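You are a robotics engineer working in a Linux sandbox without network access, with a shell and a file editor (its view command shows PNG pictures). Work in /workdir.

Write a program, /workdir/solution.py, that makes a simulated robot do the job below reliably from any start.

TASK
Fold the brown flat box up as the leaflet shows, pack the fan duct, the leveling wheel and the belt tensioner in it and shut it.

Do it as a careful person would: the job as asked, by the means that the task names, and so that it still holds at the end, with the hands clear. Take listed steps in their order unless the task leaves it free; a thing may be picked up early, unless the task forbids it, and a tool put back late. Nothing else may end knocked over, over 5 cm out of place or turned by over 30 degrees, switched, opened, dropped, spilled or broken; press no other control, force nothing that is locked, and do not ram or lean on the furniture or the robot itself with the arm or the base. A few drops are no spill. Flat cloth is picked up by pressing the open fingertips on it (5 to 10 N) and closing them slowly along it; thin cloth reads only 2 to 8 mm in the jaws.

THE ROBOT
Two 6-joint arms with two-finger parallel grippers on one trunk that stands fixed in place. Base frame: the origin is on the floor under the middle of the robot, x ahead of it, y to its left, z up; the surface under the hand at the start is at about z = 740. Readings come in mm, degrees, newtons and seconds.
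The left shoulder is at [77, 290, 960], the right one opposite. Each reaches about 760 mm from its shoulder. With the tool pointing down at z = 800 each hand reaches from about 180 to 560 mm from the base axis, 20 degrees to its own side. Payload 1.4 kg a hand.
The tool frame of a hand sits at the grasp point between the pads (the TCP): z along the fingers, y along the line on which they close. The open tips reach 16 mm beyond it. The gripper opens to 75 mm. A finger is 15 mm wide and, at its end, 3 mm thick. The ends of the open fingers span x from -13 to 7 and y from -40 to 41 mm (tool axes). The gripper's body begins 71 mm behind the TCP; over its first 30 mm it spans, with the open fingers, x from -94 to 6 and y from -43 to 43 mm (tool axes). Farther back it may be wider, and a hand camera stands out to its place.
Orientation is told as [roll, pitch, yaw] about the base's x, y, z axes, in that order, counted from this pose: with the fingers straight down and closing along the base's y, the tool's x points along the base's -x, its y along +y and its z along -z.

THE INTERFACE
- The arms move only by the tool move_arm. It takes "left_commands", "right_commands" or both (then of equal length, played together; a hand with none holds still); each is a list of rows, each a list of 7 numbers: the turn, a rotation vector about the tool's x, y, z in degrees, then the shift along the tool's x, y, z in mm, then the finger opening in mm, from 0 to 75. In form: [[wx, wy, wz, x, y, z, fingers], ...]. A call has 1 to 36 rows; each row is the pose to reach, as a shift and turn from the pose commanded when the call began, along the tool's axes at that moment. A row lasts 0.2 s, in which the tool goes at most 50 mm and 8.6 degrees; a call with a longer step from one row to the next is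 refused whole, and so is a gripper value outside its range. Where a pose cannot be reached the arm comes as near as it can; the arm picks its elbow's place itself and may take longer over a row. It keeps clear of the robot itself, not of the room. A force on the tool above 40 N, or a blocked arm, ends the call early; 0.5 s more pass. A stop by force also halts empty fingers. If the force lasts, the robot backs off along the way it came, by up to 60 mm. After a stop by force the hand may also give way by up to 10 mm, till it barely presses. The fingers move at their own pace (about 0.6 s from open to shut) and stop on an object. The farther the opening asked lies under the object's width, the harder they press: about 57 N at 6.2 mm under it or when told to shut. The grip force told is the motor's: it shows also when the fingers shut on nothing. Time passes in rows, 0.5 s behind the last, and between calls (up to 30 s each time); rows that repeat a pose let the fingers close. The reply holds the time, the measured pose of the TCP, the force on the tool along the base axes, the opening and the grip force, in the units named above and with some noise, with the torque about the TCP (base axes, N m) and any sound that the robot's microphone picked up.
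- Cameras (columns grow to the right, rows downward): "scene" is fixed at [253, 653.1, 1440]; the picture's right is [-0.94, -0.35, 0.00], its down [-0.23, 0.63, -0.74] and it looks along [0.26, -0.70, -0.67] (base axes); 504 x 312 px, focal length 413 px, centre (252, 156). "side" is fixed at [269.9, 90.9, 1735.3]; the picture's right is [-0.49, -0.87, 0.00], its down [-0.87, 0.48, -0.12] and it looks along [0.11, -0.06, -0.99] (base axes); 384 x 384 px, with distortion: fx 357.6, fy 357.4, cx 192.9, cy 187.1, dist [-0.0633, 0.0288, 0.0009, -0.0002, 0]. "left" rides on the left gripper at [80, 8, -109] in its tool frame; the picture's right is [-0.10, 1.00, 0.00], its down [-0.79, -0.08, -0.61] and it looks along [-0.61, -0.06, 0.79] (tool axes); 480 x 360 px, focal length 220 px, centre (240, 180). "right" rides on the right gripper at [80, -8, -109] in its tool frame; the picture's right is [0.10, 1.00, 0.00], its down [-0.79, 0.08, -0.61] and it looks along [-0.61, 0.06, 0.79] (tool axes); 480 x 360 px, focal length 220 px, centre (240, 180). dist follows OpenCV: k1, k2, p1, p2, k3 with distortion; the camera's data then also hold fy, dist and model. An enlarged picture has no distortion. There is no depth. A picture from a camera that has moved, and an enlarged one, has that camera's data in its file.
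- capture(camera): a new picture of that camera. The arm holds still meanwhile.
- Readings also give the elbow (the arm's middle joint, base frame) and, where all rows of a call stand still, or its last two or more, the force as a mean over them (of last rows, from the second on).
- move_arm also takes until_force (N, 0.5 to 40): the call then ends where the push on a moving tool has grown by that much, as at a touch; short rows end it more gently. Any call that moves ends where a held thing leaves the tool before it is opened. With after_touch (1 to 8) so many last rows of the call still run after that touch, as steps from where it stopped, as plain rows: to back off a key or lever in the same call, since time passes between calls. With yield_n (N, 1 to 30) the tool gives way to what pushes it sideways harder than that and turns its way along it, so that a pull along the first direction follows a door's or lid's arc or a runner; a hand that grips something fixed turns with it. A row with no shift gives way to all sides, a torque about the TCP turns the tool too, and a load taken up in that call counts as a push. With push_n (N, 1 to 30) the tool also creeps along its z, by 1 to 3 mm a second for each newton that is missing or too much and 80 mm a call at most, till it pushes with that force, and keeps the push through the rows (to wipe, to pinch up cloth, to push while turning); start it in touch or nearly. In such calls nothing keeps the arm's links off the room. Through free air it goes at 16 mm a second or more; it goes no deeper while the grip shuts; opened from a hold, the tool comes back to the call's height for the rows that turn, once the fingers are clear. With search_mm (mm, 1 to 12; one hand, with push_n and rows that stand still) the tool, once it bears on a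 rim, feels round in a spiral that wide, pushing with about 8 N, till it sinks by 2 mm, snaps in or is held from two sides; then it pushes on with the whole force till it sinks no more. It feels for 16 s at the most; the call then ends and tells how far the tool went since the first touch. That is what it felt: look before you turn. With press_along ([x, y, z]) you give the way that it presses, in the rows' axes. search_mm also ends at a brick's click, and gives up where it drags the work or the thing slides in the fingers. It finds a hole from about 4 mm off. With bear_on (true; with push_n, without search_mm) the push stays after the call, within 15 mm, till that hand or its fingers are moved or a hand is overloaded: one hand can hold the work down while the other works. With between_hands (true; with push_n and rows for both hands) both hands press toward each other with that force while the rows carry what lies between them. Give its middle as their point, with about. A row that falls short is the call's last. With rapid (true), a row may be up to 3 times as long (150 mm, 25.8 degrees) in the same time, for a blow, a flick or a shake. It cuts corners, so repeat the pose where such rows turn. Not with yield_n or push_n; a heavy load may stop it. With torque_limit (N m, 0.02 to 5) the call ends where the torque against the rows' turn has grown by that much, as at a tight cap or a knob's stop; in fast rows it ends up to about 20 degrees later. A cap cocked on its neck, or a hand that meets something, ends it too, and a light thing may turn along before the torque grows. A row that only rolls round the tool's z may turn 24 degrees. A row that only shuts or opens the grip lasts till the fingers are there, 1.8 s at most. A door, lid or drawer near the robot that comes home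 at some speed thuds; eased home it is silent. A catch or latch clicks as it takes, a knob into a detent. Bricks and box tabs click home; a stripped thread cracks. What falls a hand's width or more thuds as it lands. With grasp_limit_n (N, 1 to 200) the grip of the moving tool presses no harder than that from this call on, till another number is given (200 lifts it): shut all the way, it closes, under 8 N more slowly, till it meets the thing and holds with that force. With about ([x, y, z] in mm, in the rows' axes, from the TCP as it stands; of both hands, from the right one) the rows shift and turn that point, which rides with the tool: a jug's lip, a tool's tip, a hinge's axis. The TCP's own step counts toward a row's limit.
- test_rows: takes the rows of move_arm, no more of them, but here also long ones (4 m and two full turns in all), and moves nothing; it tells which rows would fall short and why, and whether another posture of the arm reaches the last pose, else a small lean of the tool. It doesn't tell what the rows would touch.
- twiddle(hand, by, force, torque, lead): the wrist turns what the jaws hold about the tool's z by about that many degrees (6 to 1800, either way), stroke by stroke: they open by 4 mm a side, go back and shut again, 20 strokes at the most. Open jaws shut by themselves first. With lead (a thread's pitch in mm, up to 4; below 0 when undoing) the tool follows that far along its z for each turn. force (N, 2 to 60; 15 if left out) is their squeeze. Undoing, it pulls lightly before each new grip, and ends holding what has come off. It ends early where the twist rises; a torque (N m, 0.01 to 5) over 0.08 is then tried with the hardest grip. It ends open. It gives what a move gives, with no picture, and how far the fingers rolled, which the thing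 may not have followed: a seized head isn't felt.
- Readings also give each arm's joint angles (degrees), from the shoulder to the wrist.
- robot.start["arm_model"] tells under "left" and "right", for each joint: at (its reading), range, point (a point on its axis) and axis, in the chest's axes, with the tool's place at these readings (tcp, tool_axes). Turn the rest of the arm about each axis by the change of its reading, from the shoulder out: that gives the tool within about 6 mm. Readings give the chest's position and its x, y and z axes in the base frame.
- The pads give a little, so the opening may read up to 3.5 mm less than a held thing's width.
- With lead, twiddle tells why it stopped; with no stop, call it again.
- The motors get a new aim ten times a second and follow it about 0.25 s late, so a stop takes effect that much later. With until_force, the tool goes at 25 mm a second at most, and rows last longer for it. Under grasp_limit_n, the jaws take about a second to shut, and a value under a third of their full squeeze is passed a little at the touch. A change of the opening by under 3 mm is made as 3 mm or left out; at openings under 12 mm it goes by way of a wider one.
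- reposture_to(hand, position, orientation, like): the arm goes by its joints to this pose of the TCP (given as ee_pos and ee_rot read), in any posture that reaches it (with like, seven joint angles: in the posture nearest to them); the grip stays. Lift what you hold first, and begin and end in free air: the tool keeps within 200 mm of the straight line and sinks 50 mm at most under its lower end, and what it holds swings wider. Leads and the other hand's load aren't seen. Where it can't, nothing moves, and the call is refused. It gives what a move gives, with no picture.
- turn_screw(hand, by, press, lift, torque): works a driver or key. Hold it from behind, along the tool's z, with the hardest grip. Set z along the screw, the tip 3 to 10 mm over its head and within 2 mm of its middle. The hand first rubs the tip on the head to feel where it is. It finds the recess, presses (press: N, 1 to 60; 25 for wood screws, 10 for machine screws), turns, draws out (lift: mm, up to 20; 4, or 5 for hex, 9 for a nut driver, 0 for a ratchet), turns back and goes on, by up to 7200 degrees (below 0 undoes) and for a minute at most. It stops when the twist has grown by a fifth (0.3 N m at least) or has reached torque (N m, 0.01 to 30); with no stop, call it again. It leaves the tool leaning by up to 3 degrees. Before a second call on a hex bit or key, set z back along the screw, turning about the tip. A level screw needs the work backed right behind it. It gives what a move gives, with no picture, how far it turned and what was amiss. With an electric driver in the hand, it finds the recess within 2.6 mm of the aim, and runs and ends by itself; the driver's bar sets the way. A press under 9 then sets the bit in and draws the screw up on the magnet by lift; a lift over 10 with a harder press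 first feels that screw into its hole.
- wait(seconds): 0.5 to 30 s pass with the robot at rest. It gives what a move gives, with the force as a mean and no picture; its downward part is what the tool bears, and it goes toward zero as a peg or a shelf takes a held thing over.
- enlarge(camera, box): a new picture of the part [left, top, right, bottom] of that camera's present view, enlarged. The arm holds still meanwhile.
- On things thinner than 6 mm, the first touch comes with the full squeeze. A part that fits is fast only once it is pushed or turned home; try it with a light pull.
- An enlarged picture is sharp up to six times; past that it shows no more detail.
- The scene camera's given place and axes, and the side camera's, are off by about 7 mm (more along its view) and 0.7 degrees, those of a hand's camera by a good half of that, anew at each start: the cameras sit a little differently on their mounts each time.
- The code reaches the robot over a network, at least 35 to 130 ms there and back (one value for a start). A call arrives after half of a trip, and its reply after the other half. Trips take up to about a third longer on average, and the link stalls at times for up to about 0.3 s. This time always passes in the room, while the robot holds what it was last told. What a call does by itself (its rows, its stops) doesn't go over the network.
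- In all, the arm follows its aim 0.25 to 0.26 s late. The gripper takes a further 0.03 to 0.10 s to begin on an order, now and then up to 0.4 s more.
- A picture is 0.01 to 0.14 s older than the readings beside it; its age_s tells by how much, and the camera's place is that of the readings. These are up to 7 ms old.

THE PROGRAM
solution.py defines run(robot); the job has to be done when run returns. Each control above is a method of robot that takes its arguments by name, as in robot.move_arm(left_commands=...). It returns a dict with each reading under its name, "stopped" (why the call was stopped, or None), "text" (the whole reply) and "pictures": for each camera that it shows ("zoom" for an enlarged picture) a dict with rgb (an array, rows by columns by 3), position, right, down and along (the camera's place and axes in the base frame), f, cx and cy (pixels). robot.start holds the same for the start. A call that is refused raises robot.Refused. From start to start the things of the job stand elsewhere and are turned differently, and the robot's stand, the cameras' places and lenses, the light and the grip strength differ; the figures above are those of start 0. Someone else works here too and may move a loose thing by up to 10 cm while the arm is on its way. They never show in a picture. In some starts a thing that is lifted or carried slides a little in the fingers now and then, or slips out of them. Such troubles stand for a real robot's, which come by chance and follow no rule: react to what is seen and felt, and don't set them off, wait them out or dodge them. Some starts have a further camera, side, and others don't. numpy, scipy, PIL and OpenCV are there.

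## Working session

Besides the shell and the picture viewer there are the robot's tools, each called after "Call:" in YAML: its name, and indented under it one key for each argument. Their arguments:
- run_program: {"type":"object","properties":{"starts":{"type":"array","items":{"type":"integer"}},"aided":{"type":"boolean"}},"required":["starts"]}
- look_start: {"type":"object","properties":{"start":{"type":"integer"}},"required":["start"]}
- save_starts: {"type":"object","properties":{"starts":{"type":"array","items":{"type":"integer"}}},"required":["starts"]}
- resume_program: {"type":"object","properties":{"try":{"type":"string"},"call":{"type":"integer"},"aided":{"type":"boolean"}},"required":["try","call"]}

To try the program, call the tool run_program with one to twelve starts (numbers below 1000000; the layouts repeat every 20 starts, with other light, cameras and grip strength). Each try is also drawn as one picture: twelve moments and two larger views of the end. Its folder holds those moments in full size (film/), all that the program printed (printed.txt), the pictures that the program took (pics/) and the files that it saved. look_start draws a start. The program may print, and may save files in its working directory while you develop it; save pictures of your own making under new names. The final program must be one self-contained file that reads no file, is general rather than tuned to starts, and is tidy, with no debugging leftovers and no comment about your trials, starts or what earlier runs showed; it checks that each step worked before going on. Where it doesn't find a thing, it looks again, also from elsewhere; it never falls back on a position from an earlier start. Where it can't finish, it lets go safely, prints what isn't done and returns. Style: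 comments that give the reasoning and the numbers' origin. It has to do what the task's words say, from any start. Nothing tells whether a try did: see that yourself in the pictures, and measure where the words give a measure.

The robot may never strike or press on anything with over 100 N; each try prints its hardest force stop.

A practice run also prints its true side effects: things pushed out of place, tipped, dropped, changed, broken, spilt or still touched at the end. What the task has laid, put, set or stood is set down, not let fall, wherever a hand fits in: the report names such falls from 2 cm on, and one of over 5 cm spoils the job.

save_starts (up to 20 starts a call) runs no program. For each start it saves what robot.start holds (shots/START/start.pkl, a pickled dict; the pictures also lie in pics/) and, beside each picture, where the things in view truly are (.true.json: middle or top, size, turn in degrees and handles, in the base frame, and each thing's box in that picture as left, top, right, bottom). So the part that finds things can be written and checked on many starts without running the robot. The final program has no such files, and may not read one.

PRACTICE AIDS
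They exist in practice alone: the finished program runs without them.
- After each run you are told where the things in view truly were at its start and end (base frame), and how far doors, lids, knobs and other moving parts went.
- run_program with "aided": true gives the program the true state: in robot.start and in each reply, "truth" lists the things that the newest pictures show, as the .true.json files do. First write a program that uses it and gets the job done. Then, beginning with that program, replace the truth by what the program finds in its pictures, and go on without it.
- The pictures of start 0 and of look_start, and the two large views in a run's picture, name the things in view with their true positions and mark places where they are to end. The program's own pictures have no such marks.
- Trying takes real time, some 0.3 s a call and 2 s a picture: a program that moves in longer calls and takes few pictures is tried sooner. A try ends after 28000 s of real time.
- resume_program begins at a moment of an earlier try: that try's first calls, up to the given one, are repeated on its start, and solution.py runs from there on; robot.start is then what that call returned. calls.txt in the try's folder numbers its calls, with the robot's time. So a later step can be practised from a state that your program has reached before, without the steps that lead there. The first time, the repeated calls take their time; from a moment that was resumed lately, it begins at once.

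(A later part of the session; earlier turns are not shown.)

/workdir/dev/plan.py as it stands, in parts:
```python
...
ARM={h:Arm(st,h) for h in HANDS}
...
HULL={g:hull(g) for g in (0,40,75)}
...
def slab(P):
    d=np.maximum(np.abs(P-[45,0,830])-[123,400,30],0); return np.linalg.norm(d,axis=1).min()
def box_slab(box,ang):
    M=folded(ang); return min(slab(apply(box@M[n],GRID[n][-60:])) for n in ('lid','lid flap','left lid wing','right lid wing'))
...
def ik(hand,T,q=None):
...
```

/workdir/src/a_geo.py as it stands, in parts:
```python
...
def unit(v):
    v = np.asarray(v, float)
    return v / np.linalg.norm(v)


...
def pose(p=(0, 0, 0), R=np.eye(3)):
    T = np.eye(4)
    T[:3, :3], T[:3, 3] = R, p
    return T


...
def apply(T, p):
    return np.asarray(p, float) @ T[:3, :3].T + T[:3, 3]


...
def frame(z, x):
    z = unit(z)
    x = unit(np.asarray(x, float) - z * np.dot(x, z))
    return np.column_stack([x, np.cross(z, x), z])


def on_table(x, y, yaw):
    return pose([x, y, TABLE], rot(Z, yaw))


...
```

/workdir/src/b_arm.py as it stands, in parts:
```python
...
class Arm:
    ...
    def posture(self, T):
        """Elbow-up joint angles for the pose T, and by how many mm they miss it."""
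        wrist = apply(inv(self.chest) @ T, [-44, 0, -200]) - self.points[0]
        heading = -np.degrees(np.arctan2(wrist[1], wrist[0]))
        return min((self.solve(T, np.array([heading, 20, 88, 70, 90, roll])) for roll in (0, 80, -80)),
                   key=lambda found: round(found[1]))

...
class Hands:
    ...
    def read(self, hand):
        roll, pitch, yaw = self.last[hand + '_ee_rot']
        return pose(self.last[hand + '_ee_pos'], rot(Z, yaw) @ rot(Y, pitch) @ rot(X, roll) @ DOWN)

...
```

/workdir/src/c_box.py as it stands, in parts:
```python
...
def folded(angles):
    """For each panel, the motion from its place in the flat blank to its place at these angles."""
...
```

```bash
cd /workdir/src; cat x_job.py
```

```text
SIDE = {'left': 1, 'right': -1}
HOLD = 24.0
class Job:
    def __init__(self, robot):
        self.robot, self.hands = robot, Hands(robot)
        self.box, self.angles = robot.box, {}

    def look(self, pics=HANDS):
        r = self.robot
        for h in pics: r.capture(camera=h)
        c = r.start['pictures']['scene']; d = apply(self.box, [40, 0, 30]) - c['position']
        u = c['cx'] + c['f'] * (d @ c['right']) / (d @ c['along']); v = c['cy'] + c['f'] * (d @ c['down']) / (d @ c['along'])
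        u = np.clip(u, 130, 374); v = np.clip(v, 81, 231)
        r.enlarge(camera='scene', box=[int(u - 130), int(v - 80), int(u + 130), int(v + 80)])
        self.box, self.angles = r.box, dict(r.angles)
    def rep(self, tag, h=None, finger=0):
        o = ''
        if h: o = '%s%s' % (self.tip(h, finger).round().astype(int), (-self.box[:3, :3].T @ self.hands.last[h + '_force']).round().astype(int))
        print(tag, '#%d' % self.robot.n, o, self.robot.short())
    def tip(self, hand, finger=0):
        return apply(inv(self.box) @ self.hands.read(hand), [0, finger * self.hands.last[hand + '_finger_gap'] / 2, TIP])
    def aim(self, hand, tip, R, force=(0, 0, 0), gap=0.0, finger=0):
        T = self.box @ pose(np.asarray(tip, float) - R @ [0, finger * gap / 2, TIP], R)
        return self.hands.arm[hand].pushing(T, self.box[:3, :3] @ force, self.hands.joints(hand)), gap
    def go(self, paths, **k):
        if not self.hands.go(paths, **k): raise Trouble('cut')
    def steer(self, hand, points, trim, gain=0.8, **k):
        # points: (tip, R, force, gap, finger); trim is updated in place
        self.go({hand: [self.aim(hand, np.add(p[0], trim), *p[1:]) for p in points]}, **{'mm': 10, **k})
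        last = points[-1]
        e = np.array(last[0]) - self.tip(hand, last[4] if len(last) > 4 else 0)
        trim += gain * e
        trim *= min(1, 30 / max(np.linalg.norm(trim), 1e-6))
        return e
    def need(self, name, lo):
        if self.robot.angles[name] < lo: raise Trouble(name)
    def travel(self, **goals):
        self.go({h: self.hands.way_to(h, *g) for h, g in goals.items()}, mm=45, deg=8)
    def park(self, hand):
        return pose([330, 330 if hand == 'left' else -170, 950], DOWN), 30.0
    def carry(self, goal):
        a = self.angles['left side']
        P = panel_frame('left side', self.angles)
        R = leaning(Y, 90 - a)
        p = apply(P, [24, 0, 0])
        A = lambda dz, g: self.aim('left', p - R[:, 2] * dz, R, gap=g)
        self.travel(right=self.park('right'), left=A(55, 40))
        self.go({'left': [A(0, 40), A(0, 0)]}, rest=2); self.rep('grip', 'left')
        start = self.box; path = []
        for s in np.linspace(0, 1, 8)[1:]:
            self.box = blend(start, goal, s); path.append(A(0, 0))
        self.go({'left': path}, mm=20, deg=6); self.rep('carried', 'left')
        self.go({'left': [A(0, 30)] * 2 + [A(70, 30)]}); self.look(); self.rep('free')

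    def swing(self, crease, angles, panel, r, off, moment, inward=0.0, along=0.0):
        p = apply(panel_frame(panel, angles), [r, along, -off])
        C = panel_frame(crease, angles); axis = -C[:3, 1]
        radius = p - C[:3, 3]; radius -= axis * (radius @ axis)
        return p, moment * np.cross(axis, radius) / (radius @ radius) - inward * unit(radius)

    def drag(self, goal, yaw=0):
        R = leaning(Y, 0, yaw)
        A = lambda z, F=(0, 0, 0): self.aim('left', [0, 0, z], R, F, 75)
        self.go({'left': [A(80), A(8), A(3, [0, 0, -15])]})
        start = self.box; path = []
        for s in np.linspace(0, 1, 6)[1:]:
            self.box = blend(start, goal, s); path.append(A(3, [0, 0, -15]))
        self.go({'left': path}, mm=15, deg=5)
        self.go({'left': [A(3), A(80)]}); self.look(()); self.rep('drag')

    def lever(self, hand, top):
        s, other = SIDE[hand], OTHER[hand]
        H = lambda z, F=0, back=0: self.aim(other, [0, -s * 96, z], leaning(-s * Y, 25), [0, s * back, -F])
        W = lambda y, z, F=(0, 0, 0): self.aim(hand, [0, s * y, z], leaning(s * Y, 12), np.multiply(F, [1, s, 1]), 50, s)
        self.go({other: [H(70)], hand: [W(140, 70)]})
        self.go({other: self.land(H, HOLD), hand: [W(138, 14), W(138, 7), W(138, 0, [0, 0, -4])]})
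        N = 12
        def arc(a, N=N):
            c, n = cos_sin(a); ft = min(0.12 * a, 2) + 1
            return W(-86 + 206 * c, 3 + 206 * n, [0, -N * c - ft * n, -N * n + ft * c])
        self.go({other: [H(3, HOLD), H(3, HOLD, 4)], hand: [W(124, 0, [0, -4, -4]), W(120, 0, [0, -N, -4])]}, mm=12)
        self.go({hand: [arc(a) for a in np.linspace(0, top, 10)]}, mm=12); self.robot.wait(seconds=3); self.rep('lever', hand, s)
        self.go({hand: [arc(a) for a in np.linspace(top, 20, 4)] + [arc(12, 3), W(140, 55)]}, mm=25)
        self.go({other: [H(8), H(70)]}); self.look(); self.rep('free')

    def holder(self, hand, xy, toward, yaw, lean=25):
        return lambda z, F=0, push=(0, 0, 0): self.aim(hand, [*xy, z], leaning(toward, lean, yaw), np.array(push, float) - F * Z)

    def bearing(self, crease, angles, panel, edge, r, R, moment):
        P = panel_frame(panel, angles)
        out, _, inward = -R[:, 2] @ P[:3, :3]
        slope = np.clip(inward / max(out, 0.1) + 0.17, 0, 1)
        contact = np.interp(slope, [0, 0.2], [r, edge])
        F = self.swing(crease, angles, panel, contact, 0, moment)[1]
        F -= P[:3, 0] * np.linalg.norm(F) * slope * 0.6
        tip = apply(P, [r, 0, -4 - (edge - r) * slope])
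        tip[2] = max(tip[2], 10)
        return tip, R, F

    def side_up(self, hand):
        s, other, name = SIDE[hand], OTHER[hand], hand + ' side'
        H = self.holder(other, [0, -s * 15], -s * Y, 0)
        R = leaning(s * Y, 33)
        W = lambda y, z: self.aim(hand, [0, s * y, z], R)
        a0 = self.angles[name]
        def arc(a):
            k = np.clip((a - a0) / 14, 0, 1)
            return self.bearing(name, {name: a}, name, 43.5, np.interp(a, [100, 135], [27, 31]), leaning(s * Y, np.interp(a, [45, 80, 105, 140], [33, 14, 12, 30])), k * np.interp(a, [35, 60, 75, 90], [150, 250, 250, 175]))
        self.go({other: [H(70)], hand: [W(140, 70)]})
        self.go({other: self.land(H, HOLD) + [H(3, HOLD, [0, 3 * s, 0])], hand: [W(138, 24)] * 4 + [W(135, 10), W(125, 10), W(114, 10)]}); self.rep('under', hand)
        trim = np.zeros(3)
        for A in ((a0 + 8, 40, 55, 65, 75), (90, 105, 118), (133, 148), (156,)):
            e = self.steer(hand, [arc(a) for a in A], trim, np.array([0, 0.4 * (A[-1] > 80), 0.8])); self.rep('%d %s %s' % (A[-1], e.round(), trim.round()), hand)
        self.robot.wait(seconds=3)
        self.go({hand: [W(70, 30), W(90, 40), W(115, 45), W(115, 70)], other: [H(3, HOLD)] * 4}, mm=25)
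        self.go({other: [H(8), H(70)]}); self.look(); self.rep('free'); self.need(name, 70)

    def land(self, H, F):
        return [H(14), H(8), H(4, F / 4), H(3, F / 2), H(3, F * 0.8), H(3, F)]

    def ears_in(self, hand, end):
        s, other = SIDE[hand], OTHER[hand]      # the left hand works at the back (+x), the right at the front
        H = self.holder(other, [-48, 15], -X, -90, 32) if s > 0 else self.holder(other, [25, 25], X, -90)
        depth = np.linspace(0, 26, 5)
        shape = np.array([[x, y * (2.3 + 0.17 * d), -d] for d in depth for x in (7, -5 - 1.1 * d) for y in (1, -1)])
        for which in HANDS[::-1]:
            name = '%s %s ear' % (which, end)
            def arc(a, load=1.0, clear=0):
                angles = {**self.angles, name: a}
                inward = panel_frame(name, angles)[:3, 2]
                toward = (s * X * (10 if s > 0 else 22) - 12 * inward) * [1, 1, 0]
                R = leaning(toward, np.linalg.norm(toward), 0 if s > 0 else SIDE[which] * min(a, 75))
                p, F = self.swing(name, angles, name, 34, 1.5 + clear, 55 * load * min(a / 30, 1))
                finger = shape @ R.T
                weight = np.exp(finger @ inward / 2.0)
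                tip = p - (weight @ finger / weight.sum()) * [1, 1, 0]
                tip[2] = p[2] - 5
                return tip, R, F
            p0, R, _ = arc(0, 0, 12)
            if which == 'right':
                self.travel(**{other: H(70), hand: self.aim(hand, [*p0[:2], 75], R)})
                self.go({other: self.land(H, 14)})
            else: self.travel(**{hand: self.aim(hand, [*p0[:2], 75], R)})
            self.go({hand: [self.aim(hand, p0, R)]})
            trim = np.zeros(3)
            for A in ((0, 20, 40, 60), (80, 100, 120), (137, 152)):
                e = self.steer(hand, [arc(a) for a in A], trim, 0.6, mm=14); self.rep('%d %s' % (A[-1], e.round()), hand)
            self.robot.wait(seconds=2.5)
            self.look((hand,)); self.rep('held')
            p1, R, _ = arc(140, 0, 10)
            self.go({hand: [self.aim(hand, p1, R), self.aim(hand, [*p1[:2], 75], R)]}, mm=25)
        self.go({other: [H(8), H(70)]}); self.look(); self.rep('free')

    def front_lift(self):
        H = self.holder('left', [25, 25], X, -90)
        R = leaning(-X, 12, -90)
        W = lambda p, F=(0, 0, 0): self.aim('right', p, R, F, 50, -1)
        self.travel(left=H(70), right=W([-175, 0, 70]))
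        self.go({'left': self.land(H, HOLD), 'right': [W([-173, 0, 14]), W([-173, 0, 7]), W([-173, 0, 0], [0, 0, -4])]})
        N = 14
        self.go({'left': [H(3, HOLD), H(3, HOLD, [-5, 0, 0])], 'right': [W([-158, 0, 0], [4, 0, -4]), W([-153, 0, 0], [N, 0, -4])]}, mm=12); self.rep('push', 'right', -1)
        def arc(a, N=N):
            b = 0.7 * min(a, 14)
            p, F = self.swing('front wall', {'front wall': a, 'wall top': b, 'inner wall': b}, 'inner wall', 38, 0, 280 * min(a / 14, 1) + 90, N)
            return W(p + [0, 0, 1.5], F)
        for A in ((0, 5, 10), (15, 20), (25, 30), (35, 40)):
            self.go({'right': [arc(a) for a in A]}, mm=8); self.rep(A[-1], 'right', -1)
        self.robot.wait(seconds=2)
        self.go({'right': [arc(30, 8), W([-160, 0, 45]), W([-178, 0, 50])]}, mm=20); self.look(); self.rep('off')

    def front_over(self):
        H = self.holder('left', [25, 25], X, -90)
        R = leaning(-X, 33, -90)
        W = lambda p, F=(0, 0, 0), R=R, g=0: self.aim('right', p, R, F, g, 1)
        a0 = self.angles['front wall']
        self.go({'right': [W([-178, 0, 50]), W([-178, 0, 50]), W([-172, 0, 10]), W([-148, 0, 10])], 'left': [H(3, HOLD, [-3, 0, 0])]}); self.rep('under', 'right', 1)
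        def arc(a):
            k = np.clip((a - a0) / 14, 0, 1)
            return *self.bearing('front wall', {'front wall': a, 'wall top': 8 * k, 'inner wall': 8 * k}, 'inner wall', 42, 26, leaning(-X, np.interp(a, [30, 70], [33, 20]), -90), 230 * k), 0, 1
        trim = np.zeros(3)
        for A in ((a0 + 6, 30), (45, 60), (75, 88)):
            e = self.steer('right', [arc(a) for a in A], trim); self.rep('%d %s' % (A[-1], e.round()), 'right', 1)
        self.need('front wall', 65)
        def over(T, g, lean):
            P = panel_frame('inner wall', {'front wall': 90, 'wall top': T / 2, 'inner wall': T / 2})
            F = P[:3, 2] * 8 * min(T / 28, 1); F[0] = max(F[0], 0)
            return apply(P, [28, 0, -2.5]), leaning(-X, lean, -90), F, g, 1
        for seq in (((25, 0, 20), (40, 10, 20)), ((55, 25, 20), (70, 45, 18)), ((85, 58, 16), (100, 58, 14)), ((110, 45, 12), (120, 36, 8))):
            e = self.steer('right', [over(*v) for v in seq], trim, mm=8, deg=3, rest=1); self.rep('%d %s g%d' % (seq[-1][0], e.round(), self.hands.last['right_finger_gap']), 'right', 1)
        y = trim[1]
        for x, z, g, lean, F in ((-36, 25, 31, 4, 8), (-36, 13, 31, 2, 4), (-58, 13, 0, 2, 0)):
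            tip = [x, y, z] if g else [-63, y, z]
            self.go({'right': [self.aim('right', tip, leaning(-X, lean, -90), [0, 0, -F], g, 1)]}, mm=6, deg=3, rest=2); self.rep('x%d g%d' % (x, self.hands.last['right_finger_gap']), 'right', 1)
        R = leaning(-X, 2, -90)
        for lim, z, F in ((25, 13, 4), (12, 10, 8), (8, 6, 10), (8, 4, 12)):
            self.go({'right': [self.aim('right', [-63, y, z], R, [0, 0, -F])]}, mm=6, rest=3, grasp_limit_n=lim); self.rep('lim %d g%.1f f%.0f' % (lim, self.hands.last['right_finger_gap'], self.hands.last['right_grip_force']), 'right', 1)
        self.go({'right': [self.aim('right', [-63, y, 8], R, gap=20)]}, rest=2, grasp_limit_n=200); self.rep('open')
        self.go({'right': [self.aim('right', [-63, 0, 15], R, gap=30), self.aim('right', [-63, 0, 80], R, gap=30)], 'left': [H(3, HOLD), H(3, HOLD)]}, mm=15)
        self.go({'left': [H(8), H(70)]}); self.look(); self.rep('free'); self.need('front wall', 85)

    def seat(self):
        R = leaning(Y, 0, -180)
        R = leaning(-X, 5, 0)
        W = lambda z, F=0: self.aim('right', [-62, 0, z], R, [0, 0, -F], 75)
        self.travel(left=self.park('left'), right=W(90))
        self.go({'right': [W(56), W(50)]}, rest=1); self.rep('over', 'right')
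        for F in (8, 16, 26):
            self.go({'right': [W(46, F - 4), W(46, F)]}, rest=2); self.robot.capture(camera='right'); self.rep(F, 'right')
        self.go({'right': [W(52), W(100)]}); self.look(); self.rep('free')

    def tip_back(self):
        R = leaning(Y, 15, -90)
        G = lambda dz=0: pose(np.array([-63.2, 0, 22]) - R @ [0, 0, TIP + dz], R)
        self.travel(right=self.park('right'), left=(self.box @ G(60), 40))
        self.go({'left': [(self.box @ G(), 40), (self.box @ G(), 0)]}, rest=2); self.rep('grip', 'left')
        start, goal = self.box, on_table(345, 150, 100)
        self.go({'left': [(blend(start, goal, s) @ G(), 0) for s in np.linspace(0, 1, 5)[1:]]}, mm=20); self.box = goal
        B = lambda a: (pose([0, 0, -3 * min(a / 20, 1)]) @ goal @ inv(folded({'back wall': a})['back wall']) @ G(), 0)
        for A in ((10, 20, 30, 40, 50, 60, 70, 78), (84,)):
            ok = self.hands.go({'left': [B(a) for a in A]}, mm=25, deg=7, rest=1)
            if not ok: break
        self.robot.wait(seconds=4)
        self.go({'left': [B(a) for a in range(70, -1, -10)]}, mm=25, deg=7); self.robot.capture(camera='scene'); self.rep('back')
        self.go({'left': [(goal @ G(), 40)] * 2 + [(goal @ G(70), 40)]}); self.look(); self.rep('free')

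    def over_to(self, hand, T, gap, height=190):
        up = lambda P: pose([*P[:2, 3], max(P[2, 3], TABLE + height)], P[:3, :3])
        self.go({hand: [(up(self.hands.command[hand]), self.hands.gap[hand])]}, mm=45)
        way = self.hands.way_to(hand, T, gap)
        self.go({hand: [(up(P), g) for P, g in way[:-1]] + way[-1:]}, mm=45, deg=8)


    def on(self, name, tip, toward, flip):
        w = unit([*toward, 0])
        def P(angles={}, back=0, gap=0, force=0):
            M = folded({**self.angles, **angles})[name]
            T = M @ pose(np.array([*tip, CARD / 2]) + w * (TIP + back), frame(-w, flip * np.cross(Z, w)))
            return self.aim('left', apply(T, [0, 0, TIP]), T[:3, :3], force * unit([66.5, 0, 0] - T[:3, 3]), gap)
        return P

    def ramp(self, P, a, b, n, **k):
        return [P({key: a[key] + (b[key] - a[key]) * s for key in b}, **k) for s in np.linspace(0, 1, n + 1)[1:]]

    def take(self, P, height=170):
        self.over_to('left', *P(back=50, gap=45), height); self.look(('left',))
        self.go({'left': [P(gap=45), P()]}, mm=25, rest=2); self.rep('grip')

    def leave(self, P):
        self.go({'left': [P(gap=28)] * 2 + [P(back=55, gap=28)]}, mm=25); self.look(); self.rep('free')

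    def slide(self, P, goal):
        start, path = self.box, []
        for s in np.linspace(0, 1, 7)[1:]:
            self.box = blend(start, goal, s); path.append(P(back=-1))
        self.go({'left': path}, mm=20, deg=6)

    def upright(self):
        H = self.holder('right', [-15, 10], [-1, 0.3, 0], -90, 28)
        P = self.on('lid flap', (248, 0), (1, 0), 1)
        self.angles.setdefault('lid flap', 0)
        self.take(P)
        self.over_to('right', *H(70), 110); self.go({'right': self.land(H, 16)})
        A = lambda b, l: {'back wall': b, 'lid': l}
        self.go({'left': self.ramp(P, self.angles, A(75, 20), 6, force=2)}); self.look(()); self.rep('up', 'left')
        self.go({'left': self.ramp(P, A(75, 20), A(38, 78), 6, force=5)}, mm=15); self.robot.wait(seconds=3); self.look(()); self.rep('bent', 'left')
        self.go({'left': self.ramp(P, A(38, 78), A(45, 36), 3)}); self.angles.update(A(45, 36))
        self.go({'right': [H(8), H(70)]}); self.over_to('right', *self.park('right'), 120)
        self.slide(P, on_table(400, 160, 160)); self.leave(P)

    def wings(self):
        H = self.holder('right', [-15, 25], [-.5, 1, 0], -90, 34)
        self.over_to('right', *H(70), 110); self.go({'right': self.land(H, 16)})
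        for hand in HANDS:
            s, name = SIDE[hand], hand + ' lid wing'
            P = self.on(name, (203, s * 103), (0.966, s * 0.26), -s)
            self.take(P, 240)
            self.go({'left': self.ramp(P, {name: 0}, {name: 157}, 10)}, rest=1)
            self.robot.wait(seconds=3); self.look(); self.rep('peak', 'left'); print(self.hands.last['left_ft_torque'])
            self.go({'left': self.ramp(P, {name: 157}, {name: 90}, 4)}); self.angles[name] = 90
            self.leave(P)
        self.go({'right': [H(8), H(70)]}); self.over_to('right', *self.park('right'), 120)

    def flap(self):
        H = self.holder('right', [-15, 10], [-1, 0.3, 0], -90, 28)
        P = self.on('lid flap', (248, 0), (1, 0), 1)
        self.take(P, 240)
        self.slide(P, on_table(340, 150, 105)); self.look(()); self.rep('slid')
        self.over_to('right', *H(70), 110); self.go({'right': self.land(H, 16)})
        peak = {'back wall': 10, 'lid': 18, 'lid flap': 110}; rest = {'back wall': 33, 'lid': 27, 'lid flap': 60}
        self.go({'left': self.ramp(P, self.angles, peak, 10)}, rest=1)
        self.robot.wait(seconds=3); self.look(); self.rep('peak', 'left')
        self.go({'left': self.ramp(P, peak, rest, 5)}); self.angles.update(rest)
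        self.leave(P)

    def fork(self):
        L = folded(self.angles)['lid']
        R = L[:3, :3] @ frame(-X, Y)
        F = lambda x, n, gap, f=0: self.aim('left', apply(L, [x, 0, CARD / 2 + n]), R, -f * L[:3, 0], gap, -1)
        self.over_to('left', *F(275, 19, 45), 120); self.look(('left',))
        for P in (((250, 19, 45), (238, 19, 40, 6)), ((225, 19, 28, 8),), ((212, 19, 23, 8),), ((203, 18, 21, 6),), ((203, 4, 0),)):
            self.go({'left': [F(*p) for p in P]}, mm=8, rest=1); self.robot.capture(camera='left'); self.rep(P[-1][0], 'left', -1); print(self.hands.last['left_finger_gap'])
        self.go({'left': [F(203, 16, 20), F(240, 22, 30), F(280, 22, 30)]}, mm=15); self.look(); self.rep('free')
```

```bash
cd /workdir/src; cat y_run.py z_dev.py zz_main.py; cat ../dev/plan.py ../dev/fake.py ../dev/d1.py
```

```text
def stages(j):
    return [('drag', lambda: j.drag(on_table(340, 158, -3))), ('leverR', lambda: j.lever('right', 47)), ('leverL', lambda: j.lever('left', 50)),
        ('sideL', lambda: j.side_up('left')), ('sideR', lambda: j.side_up('right')),
        ('turn', lambda: j.carry(on_table(335, 170, 80))),
        ('earsB', lambda: j.ears_in('left', 'back')), ('earsF', lambda: j.ears_in('right', 'front')),
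        ('flift', j.front_lift), ('fover', j.front_over),
        ('seat', j.seat), ('tip', j.tip_back),
        ('upright', j.upright), ('wings', j.wings), ('flap', j.flap), ('fork', j.fork), ('end', lambda: None)]
import pickle, os
np.set_printoptions(precision=1, suppress=True, linewidth=200)
SHORT={'left side':'LS','right side':'RS','front wall':'FW','wall top':'WT','inner wall':'IW','back wall':'BW','lid':'LID','lid flap':'LF','left front ear':'LFE','right front ear':'RFE','left back ear':'LBE','right back ear':'RBE','left lid wing':'LW','right lid wing':'RW'}
class Spy:
    """dev only: counts calls, logs everything, keeps the truth"""
    def __init__(s, robot):
        s.r, s.start, s.Refused = robot, robot.start, robot.Refused
        s.n, s.log, s.angles, s.box, s.things = 0, [], {}, None, {}
        s.note(robot.start); s.last = robot.start
    def note(s, r):
        s.fresh = []
        for t in r.get('truth') or []:
            s.things[t['name']] = t
            if 'now' in t: s.angles[t['name'][15:]] = t['now']; s.fresh.append(t['name'][15:])
            if t['name'] == 'brown flat box': s.box = on_table(*t['centre'][:2], t['yaw'] + 90); s.tilt = t['tilt']
    def __getattr__(s, k):
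        f = getattr(s.r, k)
        def call(**kw):
            r = f(**kw); s.n += 1; s.note(r)
            if 'left_ee_pos' in r: s.last = r
            s.log.append(dict(n=s.n, call=k, kw=kw, reply=r, last={a: b for a, b in s.last.items() if a not in ('pictures', 'truth', 'text')}))
            for key in r:
                if any(w in key for w in ('sound', 'hear', 'micro', 'left the', 'slip')): print('  ~', s.n, key, r[key])
            return r
        return call
    def short(s):
        if s.box is None: return ''
        return 'box %d %d %d t%d ' % (*s.box[:2, 3], yaw_of(s.box), s.tilt) + ' '.join('%s %.0f' % (SHORT[k], s.angles[k]) for k in SHORT if k in s.fresh and abs(s.angles[k]) > 2.5 and not (s.angles.get('wall top', 0) > 82 and s.angles.get('inner wall', 0) > 85 and SHORT[k] in 'LS RS FW WT IW LFE RFE LBE RBE'.split()))
def run(robot):
    ck = None
    if RESUME:
        ck = pickle.load(open('/workdir/runs/%s/ck_%s.pkl' % RESUME, 'rb'))
        st = dict(ck['start']); st.update({k: v for k, v in robot.start.items() if k != 'pictures'})
        class R:
            def __getattr__(s, k): return st if k == 'start' else getattr(robot, k)
        spy = Spy(R()); spy.n = ck['n']; spy.angles = ck['angles']; spy.box = ck['box']; spy.tilt = 0
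    else: spy = Spy(robot)
    j = Job(spy)
    if ck:
        j.hands.command, j.hands.gap, j.hands.last = ck['command'], ck['gap'], ck['last']
        for k, v in ck['job'].items(): setattr(j, k, v)
    on = not RESUME
    try:
        for name, f in stages(j):
            if RESUME and name == RESUME[1]: on = True
            if not on: continue
            pickle.dump(dict(start=spy.start, n=spy.n, angles=spy.angles, box=spy.box, command=j.hands.command, gap=j.hands.gap, last=j.hands.last,
                job={k: v for k, v in vars(j).items() if k not in ('robot', 'hands', 'eyes')}), open('ck_%s.pkl' % name, 'wb'))
            print('==', name, 'call', spy.n, 't', j.hands.last['time_s'])
            f()
            if name == STOP: break
    except Trouble as e:
        print('TROUBLE', e, spy.short())
    finally:
        pickle.dump(spy.log, open('log.pkl', 'wb'))
        print('.' * 3000 if QUIET else '')
import pickle, itertools
for f in ('a_geo','b_arm','c_box'): exec(open('/workdir/src/%s.py'%f).read())
np.set_printoptions(precision=1, suppress=True, linewidth=200)
st=pickle.load(open('/workdir/shots/0/start.pkl','rb'))
ARM={h:Arm(st,h) for h in HANDS}
def grid(name,step=5):
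    o=np.array(PANELS[name][3],np.float32)
    lo,hi=o.min(0),o.max(0)
    g=np.array([(x,y) for x in np.arange(lo[0],hi[0],step) for y in np.arange(lo[1],hi[1],step) if cv2.pointPolygonTest(o,(float(x),float(y)),False)>=0])
    e=np.vstack([a+(b-a)*np.linspace(0,1,int(np.linalg.norm(b-a)/3)+2)[:,None] for a,b in zip(o,np.roll(o,1,0))])
    g=np.vstack([g,e]); return np.c_[g,np.full(len(g),1.5)]
GRID={n:grid(n) for n in PANELS}
def inside(p,gap,m=0):
    x,y,d=p[:,0],np.abs(p[:,1]),16-p[:,2]
    t=np.interp(d,[0,30,70],[2.3,7.5,25])
    fin=(d>-m)&(d<87)&(x<7+m)&(x>np.maximum(-98,-5-1.3*d)-m*1.4)&(y>gap/2-m)&(y<gap/2+t+m)
    body=(d>85-m)&(d<150)&(x>-94-m)&(x<6+m)&(y<44+m)
    wr=(d>=150)&(d<290)&(np.hypot(x+44,y)<42+m)
    cam=(d>105-m)&(d<145+m)&(x>0)&(x<100+m)&(y<np.where(x>55,28,14)+m)
    return fin|body|wr|cam
def hull(gap):
    g=np.stack(np.meshgrid(np.arange(-100,105,8.),np.arange(-64,65,8.),16-np.arange(0,290,8.)),-1).reshape(-1,3)
    g=g[inside(g,gap,2)&~inside(g,gap,-10)]
    return np.vstack([g,[[x,s*(gap/2+1),16] for x in(-5,7) for s in (1,-1)]])
HULL={g:hull(g) for g in (0,40,75)}
SLABM=18
def slab(P):
    d=np.maximum(np.abs(P-[45,0,830])-[123,400,30],0); return np.linalg.norm(d,axis=1).min()
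def box_slab(box,ang):
    M=folded(ang); return min(slab(apply(box@M[n],GRID[n][-60:])) for n in ('lid','lid flap','left lid wing','right lid wing'))
def hits(T,gap,box,ang,skip=(),m=3):
    M=folded(ang); Ti=inv(T)@box
    out=[n for n in PANELS if n not in skip and inside(apply(Ti@M[n],GRID[n]),gap,m).any()]
    P=apply(T,HULL[min(HULL,key=lambda g:abs(g-gap))][:-4])
    if P[:,2].min()<742 : out.append('table')
    if slab(P)<SLABM: out.append('slab')
    if np.hypot(P[:,0]+43,P[:,1]).min()<45: out.append('mast')
    for y in (300,-300):
        if ((np.hypot(P[:,0]-60,P[:,1]-y)<85)&(P[:,2]<1010)).any(): out.append('base')
    return out
def links(hand,q):
    a=ARM[hand]; T=a.chest; pts=[]
    for point,axis,angle in zip(a.points,a.axes,q-a.zero):
        pts.append(apply(T,point)); R=turn(axis*angle); T=T@pose(point-R@point,R)
    return np.array(pts)
def cloud(hand,T,q,gap):
    L=links(hand,q); s=np.linspace(0,1,10)[:,None]
    arm=np.vstack([L[1]+(L[2]-L[1])*s,L[2]+(L[3]-L[2])*s])
    return apply(T,HULL[min(HULL,key=lambda g:abs(g-gap))][::3]),arm
from scipy.spatial.distance import cdist
def apart(A,B):
    return min(cdist(A[0],B[0]).min(),cdist(A[0],B[1]).min()-38,cdist(A[1],B[0]).min()-38,cdist(A[1],B[1]).min()-76)
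def ik(hand,T,q=None):
    a=ARM[hand]
    if q is None:
        w=apply(T,[-44,0,-200]); s=1 if hand=='left' else -1
        j1=-np.degrees(np.arctan2(w[1]-s*300,w[0]-60)); best=None
        for j7 in (0,80,-80):
            q0=np.array([j1,20,88,70,90,j7]); r=a.solve(T,q0)
            if best is None or r[1]<best[1]: best=r
            if r[1]<0.3: break
        q,e=best
    else: q,e=a.solve(T,q)
    marg=np.minimum(q-a.range[:,0],a.range[:,1]-q)
    L=links(hand,q); reach=np.linalg.norm(L[3]-L[1])
    return q,e,marg.min(),reach
exec(open('/workdir/dev/plan.py').read())
class Fake:
    """kinematic stand-in: plays rows, reports reach and clearances"""
    Refused = RuntimeError
    def __init__(s, start, last=None):
        s.start = start; s.state = dict(last or start); s.job = None; s.n = 0; s.verbose = True; s.skip = (); s.worst = 999; s.t = 0; s.notes = []
        s.q = {h: np.array(s.state[h + '_joint angles'])[JOINTS] for h in HANDS}
        s.T = {h: pose(s.state[h + '_ee_pos'], (lambda r: rot(Z, r[2]) @ rot(Y, r[1]) @ rot(X, r[0]) @ DOWN)(s.state[h + '_ee_rot'])) for h in HANDS}
        s.g = {h: s.state[h + '_finger_gap'] for h in HANDS}
    def move_arm(s, left_commands=None, right_commands=None, **k):
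        import traceback
        s.n += 1; cmd = {h: c for h, c in zip(HANDS, (left_commands, right_commands)) if c}
        T0 = dict(s.T); dmin = 999; bad = set(); mm = 99; rr = 0; r0 = 999; n = len(next(iter(cmd.values()))); s.t += 0.2 * n + 0.6
        for i in range(n):
            for h, c in cmd.items():
                T = T0[h] @ pose(c[i][3:6], turn(c[i][:3])); st = inv(s.T[h]) @ T
                if np.linalg.norm(st[:3, 3]) > 50.01 or np.linalg.norm(turn_of(st[:3, :3])) > 8.6: bad.add('STEP')
                s.T[h], s.g[h] = T, c[i][6]
                s.q[h], e, m, reach = ik(h, T, s.q[h]); mm = min(mm, m); rr = max(rr, reach); r0 = min(r0, reach)
                if e > 1.5: bad.add('%s IK' % h)
            if i % 2 and i < n - 1: continue
            for h in cmd:
                if s.job is not None and s.job.box is not None:
                    bad |= {h[0] + ':' + x for x in hits(s.T[h], s.g[h], s.job.box, s.job.angles, m=0)}
            dmin = min(dmin, apart(*[cloud(h, s.T[h], s.q[h], s.g[h]) for h in HANDS]))
        fr = [f for f in traceback.extract_stack() if f.name not in ('go', 'move_arm', 'call', '<module>', 'steer', '<lambda>')]
        where = ' '.join('%s:%d' % (f.name, f.lineno) for f in fr[-2:])
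        line = '  %3d %-34s rows %2d apart %3.0f margin %2.0f reach %3.0f-%3.0f %s' % (s.n, where, n, dmin, mm, r0, rr, ' '.join(sorted(x.replace(' ', '_') for x in bad)))
        s.notes.append((where, dmin, mm, rr, bad, line))
        if s.verbose: print(line)
        return s.reply()
    def reply(s):
        r = dict(s.state); r['stopped'] = None
        for h in HANDS:
            e = Rotation.from_matrix(s.T[h][:3, :3] @ DOWN.T).as_euler('xyz', degrees=True)
            r.update({h + '_ee_pos': s.T[h][:3, 3], h + '_ee_rot': e, h + '_finger_gap': s.g[h], h + '_joint angles': np.insert(s.q[h], 2, 0), h + '_force': np.zeros(3)})
        r['time_s'] = s.t
        return r
    def wait(s, seconds): s.t += seconds; return s.reply()
    def capture(s, **k): return {}
    enlarge = capture
    def short(s): return ''
exec(open('/workdir/dev/fake.py').read())
exec(compile(open('/workdir/src/x_job.py').read(),'x','exec'))
ck=pickle.load(open('/workdir/runs/029_start0/ck_tip.pkl','rb'))
f=Fake(st,ck['last']); f.box=ck['box']; j=Job(f); f.job=j; j.hands.last=ck['last']; j.hands.command=dict(f.T); j.hands.gap=dict(f.g); j.angles=dict(ck['job']['angles'])
j.look=lambda *a:None; j.rep=lambda *a:None
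Arm.pushing=lambda s,T,F,q:T
j.tip_back(); j.angles.update({'back wall':36,'lid':0}); j.upright(); j.wings(); j.flap(); j.fork()
```

```bash
cd /workdir/dev; cat s5.py; echo ------; cat s3.py | head -50; ls ../v ../start0/pics
```

```text
import sys; args=sys.argv[1:]; sys.argv=['','']
exec(open('/workdir/dev/s3.py').read())
print(links('left',ARM['left'].zero))
def score(hand,seq,skip,gap=3,Hd=None):
    q=None; mm=99; r0=999; r1=0; dd=999
    for box,ang,T in seq:
        if q is None: q,e=ARM[hand].posture(T)
        qn,e,m,reach=ik(hand,T,q)
        if e>1 or np.abs(qn-q).max()>50: return None
        q=qn; mm=min(mm,m); r0=min(r0,reach); r1=max(r1,reach)
        if hits(T,gap,box,ang,skip=skip,m=0): return None
        if Hd is not None: dd=min(dd,apart(cloud(hand,T,q,gap),Hd))
    return mm,r0,r1,dd
if args[0]=='wing':
 for th in map(int,args[1:]):
  for cx,cy in ((330,160),(380,160),(430,175)):
    box=on_table(cx,cy,th)
    for s,side in ((1,'left'),(-1,'right')):
      name=side+' lid wing'; best=[]
      for psi in (45,60,75,90):
        c,n=cos_sin(psi)
        for flip in (1,-1):
          G=grip((205,s*102),(n,s*c),flip)
          for b1 in (45,65,85):
            seq=[]
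            for a in np.linspace(0,150,7):
                ang={**BASE,'back wall':40+(b1-40)*min(a/100,1),'lid':2,name:a}; seq.append((box,ang,box@folded(ang)[name]@G))
            r=score('left',seq,(name,'lid flap'))
            if r: best.append((min(r[0],(r[1]-150)/3,(516-r[2])),psi,flip*s,b1,*r[:3]))
      best.sort(reverse=True)
      print(th,cx,cy,side,[tuple(int(v) for v in b) for b in best[:3]],flush=True)
if args[0]=='wing2':
 for th,cx,cy,D0 in eval(args[1]):
    box=on_table(cx,cy,th)
    for s,side in ((1,'left'),(-1,'right')):
      name=side+' lid wing'; best=[]
      for psi in (45,60,75):
        c,n=cos_sin(psi)
        for flip in (-s,):
          G=grip((205,s*102),(n,s*c),flip)
          for D1 in (55,75,95,110):
            seq=[]
            for a in np.linspace(0,150,7):
                D=D0+(D1-D0)*min(a/100,1); b=min(D,52+(D-52)*0.5)
                ang={**BASE,'back wall':b,'lid':D-b,name:a}; seq.append((box,ang,box@folded(ang)[name]@G))
            r=score('left',seq,(name,'lid flap'))
            if r: best.append((min(r[0],(r[1]-150)/3,(516-r[2])),psi,D1,*r[:3]))
      best.sort(reverse=True)
      print(th,cx,cy,D0,side,[tuple(int(v) for v in b) for b in best[:3]],flush=True)
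if args[0]=='wing3':
 for cx,cy,th in ((410,130,155),(410,175,160),(430,175,160)):
    box=on_table(cx,cy,th); print(cx,cy,th)
    for xy,to,lean,yaw in (((-15,25),(-.5,1),28,-90),((-15,25),(-.5,1),35,-90),((-15,30),(-.3,1),30,-180),((-15,30),(-.3,1),30,-150),((-15,30),(-.3,1),35,-120)):
      Hd=hold('right',box,{**BASE,'back wall':45},xy,to,lean,yaw)
      for s,side in ((1,'left'),(-1,'right')):
        name=side+' lid wing'; c,n=cos_sin(60); G=grip((200,s*102),(n,s*c),-s); seq=[]
        for a in np.linspace(0,155,9):
            ang={**BASE,'back wall':40+12*min(a/100,1),'lid':2,name:a}; seq.append((box,ang,box@folded(ang)[name]@G))
        check(side,'left',seq,3,Hd,skip=(name,'lid flap'))
if args[0]=='flap':
 W={**BASE,'left lid wing':86,'right lid wing':86}
 for cx,cy,th in ((340,120,90),(340,175,90),(340,175,100),(320,175,80)):
    box=on_table(cx,cy,th); print(cx,cy,th)
    R=leaning(Y,0,-90); T=box@pose(np.array([-63,0,22])-R@[0,0,16],R); q,e,m,reach=ik('right',T); print('  grip',e,m,reach)
    Hd=hold('right',box,{**BASE,'back wall':45},(-25,0),(-1,0),28,-90)
    for flip in (1,-1):
      for D1,A in ((45,100),(30,110),(15,125)):
        G=grip((248,0),(1,0),flip); seq=[]
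        for a in np.linspace(0,A,9):
            ang={**W,'back wall':45+(D1-45)*a/A,'lid':0,'lid flap':a}; seq.append((box,ang,box@folded(ang)['lid flap']@G))
        check('flip %d D1 %d'%(flip,D1),'left',seq,3,Hd,skip=('lid flap',))
if args[0]=='cal':
    T=pose([162.3,95.8,890],rot(Z,-69.9)@rot(Y,7.2)@rot(X,55.3)@DOWN); print(slab(apply(T,HULL[40])))
if args[0]=='wing4':
 for th,cx,cy,D0 in eval(args[1]):
    box=on_table(cx,cy,th); o='%d %d %d D%d slab %.0f '%(th,cx,cy,D0,box_slab(box,{'back wall':D0}))
    for s,side in ((1,'left'),(-1,'right')):
      name=side+' lid wing'; best=[]
      for psi in (50,60,75):
        c,n=cos_sin(psi)
        G=grip((203,s*102),(n,s*c),-s)
        for D1 in (60,75,90):
            seq=[]
            for a in (-1,*np.linspace(0,155,7)):
                D=D0+(D1-D0)*np.clip(a/100,0,1); b=min(D,52+(D-52)*0.5)
                ang={**BASE,'back wall':b,'lid':D-b,name:max(a,0)}; seq.append((box,ang,box@folded(ang)[name]@G@pose([0,0,-45*(a<0)])))
            r=score('left',seq,(name,'lid flap'),gap=30 if 0 else 3)
            if r: best.append((min(r[0],(r[1]-150)/3,(516-r[2])),psi,D1))
      best.sort(reverse=True)
      o+=' %s %s'%(side,[tuple(int(v) for v in b) for b in best[:3]])
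    print(o,flush=True)
------
exec(open('/workdir/dev/s2.py').read().split("if __name__")[0])
import sys
BASE={'left side':89,'right side':89,'front wall':90,'wall top':90,'inner wall':90,'left front ear':90,'right front ear':90,'left back ear':88,'right back ear':88}
def check(tag,hand,seq,gap=3,holder=None,skip=(),show=True):
    q=None; out=''; mm=99; rr=0; r0=999; dd=999; H=set()
    for box,ang,T in seq:
        q1,e,m,reach=ik(hand,T,q)
        if q is None: q1,e=ARM[hand].posture(T); q1,e,m,reach=ik(hand,T,q1)
        q=q1 if e<1 else None
        h=hits(T,gap,box,ang,skip=skip,m=1); H|=set(h)
        out+='x' if e>1 else 'c' if h else '#'; mm=min(mm,m); rr=max(rr,reach); r0=min(r0,reach)
        if holder is not None: dd=min(dd,apart(cloud(hand,T,q1,gap),holder))
    if show or set(out)=={'#'}: print('  %-26s %s margin %.0f reach %.0f-%.0f apart %.0f %s'%(tag,out,mm,r0,rr,dd,H or ''))
    return out
if sys.argv[1]=='tilt':
  for th in (60,80,100):
    for psi in (0,20,40):
        box=on_table(335,160,th); R=leaning(Y,psi,-90); G=pose(np.array([-63,0,24])-R@[0,0,16],R); seq=[]
        for a in range(0,101,10):
            B=box@inv(folded({'back wall':a})['back wall']); seq.append((B,{**BASE,'back wall':a},B@G))
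        check('tilt %d psi %d'%(th,psi),'left',seq,10,skip=('front wall','wall top','inner wall','left front ear','right front ear'))
if sys.argv[1]=='wing':
  for th in (120,135,150,165):
    box=on_table(365,150,th); print(th); Hd=hold('right',box,{**BASE,'back wall':55},(-15,25),(-.5,1),28,-90)
    for s,side in ((1,'left'),(-1,'right')):
      for bw in (55,70,85):
       for psi in (30,45,60,75):
        c,n=cos_sin(psi); name=side+' lid wing'
        check('%s bw %d psi %d'%(side,bw,psi),'left',tw(box,{**BASE,'back wall':bw,'lid':5},name,grip((205,s*102),(n,s*c),-s),range(0,151,15)),holder=Hd,skip=(name,),show=False)
../start0/pics:
000_left.json
000_left.png
000_right.json
000_right.png
000_scene.json
000_scene.png
000_side.json
000_side.png

../v:
a.png
all_left.png
all_right.png
all_scene.png
all_side.png
b.png
s1a.txt
s1b.txt
s5a.txt
s5b.txt
top.png
```

```bash
cd /workdir/dev; cat s2.py | head -30; cat > s6.py <<'EOF'
import sys
exec(open('/workdir/dev/plan.py').read())
BASE={'left side':89,'right side':89,'front wall':90,'wall top':90,'inner wall':90,'left front ear':90,'right front ear':90,'left back ear':88,'right back ear':88}
def grip(tip,toward,flip):
    w=unit([*toward,0]); return pose(np.array([*tip,1.5])+w*16,frame(-w,flip*np.cross(Z,w)))
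def score(hand,seq,skip,gap=3,Hd=None):
    q=None; mm=99; r0=999; r1=0; dd=999; low=999; sl=999
    for box,ang,T in seq:
        if q is None: q,e=ARM[hand].posture(T)
        qn,e,m,reach=ik(hand,T,q)
        if e>1 or np.abs(qn-q).max()>60: return None
        q=qn; mm=min(mm,m); r0=min(r0,reach); r1=max(r1,reach)
    for box,ang,T in seq[::2]:
        P=apply(T,HULL[0]); low=min(low,P[:,2].min()-740); sl=min(sl,slab(P))
    return mm,r0,r1,low,sl
if __name__=='__main__':
  if sys.argv[1]=='wing':
    for th in (-70,-85,-100,-115,-130):
      for cx,cy in ((340,200),(340,250),(380,200),(380,250),(420,200),(420,250)):
        box=on_table(cx,cy,th); o='%d %d %d bs%d'%(th,cx,cy,box_slab(box,{'back wall':38}))
        for s,side in ((1,'left'),(-1,'right')):
            name=side+' lid wing'; G=grip((203,s*103),(0.966,s*0.26),-s); seq=[]
            for a in (-1,*np.linspace(0,165,7)):
                ang={**BASE,'back wall':38,name:max(a,0)}; seq.append((box,ang,box@folded(ang)[name]@G@pose([0,0,-50*(a<0)])))
            r=score('right',seq,()); o+='  %s %s'%(side,r and [int(v) for v in r])
        print(o,flush=True)
  if sys.argv[1]=='flap':
    for th in (-15,-30,-45,-60,-75):
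      for cx,cy in ((340,200),(340,250),(380,200),(380,250),(420,200),(420,250)):
        box=on_table(cx,cy,th); o='%d %d %d'%(th,cx,cy)
        for flip in (1,-1):
          for D1 in (38,):
            name='lid flap'; G=grip((256,-48),(0.26,-0.966),flip); seq=[]
            for a in (-1,*np.linspace(0,165,7)):
                ang={**BASE,'back wall':38+(D1-38)*max(a,0)/165,name:max(a,0)}; seq.append((box,ang,box@folded(ang)[name]@G@pose([0,0,-50*(a<0)])))
            r=score('right',seq,()); o+='  f%d %s'%(flip,r and [int(v) for v in r])
        print(o,flush=True)
EOF
python3 s6.py wing > ../v/s6a.txt & python3 s6.py flap > ../v/s6b.txt; wait; cat ../v/s6a.txt ../v/s6b.txt
```

```text
exec(open('/workdir/dev/plan.py').read())
def grip(tip,w,flip):
    w=unit([*w,0]); return pose(np.array([*tip,1.5])+w*16,frame(-w,flip*np.cross(Z,w)))
def check(tag,hand,seq,gap=3,holder=None,skip=()):
    q=None; out=''; mm=99; rr=0; dd=999; H=set()
    for box,ang,T in seq:
        q1,e,m,reach=ik(hand,T,q); q=q1 if e<1 else None
        h=hits(T,gap,box,ang,skip=skip,m=1); H|=set(h)
        out+='x' if e>1 else 'c' if h else '#'; mm=min(mm,m); rr=max(rr,reach)
        if holder is not None: dd=min(dd,apart(cloud(hand,T,q1,gap),holder))
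    print('  %-22s %s margin %.0f reach %.0f apart %.0f %s'%(tag,out,mm,rr,dd,H or ''))
def hold(hand,box,ang,xy,toward,lean,yaw):
    R=leaning(unit([*toward,0]),lean,yaw); T=box@pose(np.array([*xy,3])-R@[0,0,16],R)
    q,e,m,reach=ik(hand,T); print('  holder',xy,'err %.0f margin %.0f reach %.0f'%(e,m,reach),hits(T,0,box,ang,skip=('bottom','front wall','inner wall','wall top') if ang.get('front wall',0)<10 else ('bottom',)))
    return cloud(hand,T,q,0)
def tw(box,ang,name,G,angles):
    return [(box,{**ang,name:a},box@folded({**ang,name:a})[name]@G) for a in angles]
if __name__=='__main__':
  for cx,cy,th in ((335,170,80),(315,255,80)):
    print(cx,cy,th); box=on_table(cx,cy,th); ang={'left side':82,'right side':82}
    for s,side in ((1,'left'),(-1,'right')):
      for e,end in ((1,'back'),(-1,'front')):
        name='%s %s ear'%(side,end)
        Hd=hold('right',box,ang,(-135,-s*50 if e<0 else 0),(-1,0),35,-90)
        for flip in (1,-1):
            check(name+' %d'%flip,'left',tw(box,ang,name,grip((e*92,s*107),(0,s),flip),range(0,151,15)),holder=Hd,skip=(name,))
-70 340 200 bs114  left None  right None
-70 340 250 bs114  left None  right None
-70 380 200 bs154  left None  right None
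-70 380 250 bs154  left None  right None
-70 420 200 bs194  left None  right None
-70 420 250 bs194  left None  right None
-85 340 200 bs72  left None  right [2, 107, 376, 92, 0]
-85 340 250 bs72  left None  right [7, 145, 397, 92, 0]
-85 380 200 bs112  left None  right None
-85 380 250 bs112  left None  right [2, 167, 433, 92, 5]
-85 420 200 bs152  left None  right None
-85 420 250 bs152  left None  right None
-100 340 200 bs30  left [23, 225, 422, 92, 104]  right [10, 129, 304, 92, 0]
-100 340 250 bs30  left [26, 264, 439, 92, 104]  right [21, 177, 339, 92, 0]
-100 380 200 bs70  left [19, 253, 460, 92, 139]  right [11, 134, 335, 92, 0]
-100 380 250 bs70  left [23, 289, 476, 92, 139]  right [22, 181, 364, 92, 0]
-100 420 200 bs110  left [16, 284, 498, 92, 176]  right [14, 148, 367, 92, 0]
-100 420 250 bs110  left [20, 316, 513, 92, 176]  right [20, 192, 394, 92, 0]
-115 340 200 bs0  left [30, 214, 333, 92, 71]  right None
-115 340 250 bs0  left [41, 260, 359, 92, 71]  right None
-115 380 200 bs33  left [34, 233, 366, 92, 102]  right None
-115 380 250 bs33  left [40, 276, 391, 92, 102]  right None
-115 420 200 bs73  left [34, 256, 401, 92, 136]  right [29, 209, 332, 92, 0]
-115 420 250 bs73  left [37, 296, 423, 92, 136]  right [38, 259, 371, 92, 0]
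-130 340 200 bs0  left [21, 177, 292, 92, 20]  right None
-130 340 250 bs0  left [26, 197, 334, 92, 20]  right None
-130 380 200 bs9  left [30, 214, 313, 92, 56]  right None
-130 380 250 bs9  left [34, 232, 350, 92, 56]  right None
-130 420 200 bs49  left [39, 252, 340, 92, 92]  right None
-130 420 250 bs49  left [40, 267, 373, 92, 92]  right None
-15 340 200  f1 None  f-1 None
-15 340 250  f1 None  f-1 [1, 363, 480, 51, 110]
-15 380 200  f1 None  f-1 [0, 361, 496, 51, 150]
-15 380 250  f1 None  f-1 [7, 392, 515, 51, 150]
-15 420 200  f1 None  f-1 None
-15 420 250  f1 None  f-1 None
-30 340 200  f1 None  f-1 None
-30 340 250  f1 None  f-1 None
-30 380 200  f1 None  f-1 None
-30 380 250  f1 None  f-1 None
-30 420 200  f1 None  f-1 None
-30 420 250  f1 None  f-1 [4, 374, 458, 51, 115]
-45 340 200  f1 None  f-1 None
-45 340 250  f1 None  f-1 None
-45 380 200  f1 None  f-1 None
-45 380 250  f1 None  f-1 None
-45 420 200  f1 None  f-1 None
-45 420 250  f1 None  f-1 None
-60 340 200  f1 None  f-1 None
-60 340 250  f1 None  f-1 None
-60 380 200  f1 None  f-1 None
-60 380 250  f1 None  f-1 None
-60 420 200  f1 None  f-1 None
-60 420 250  f1 None  f-1 None
-75 340 200  f1 None  f-1 None
-75 340 250  f1 None  f-1 None
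-75 380 200  f1 None  f-1 None
-75 380 250  f1 None  f-1 None
-75 420 200  f1 None  f-1 None
-75 420 250  f1 None  f-1 None
```

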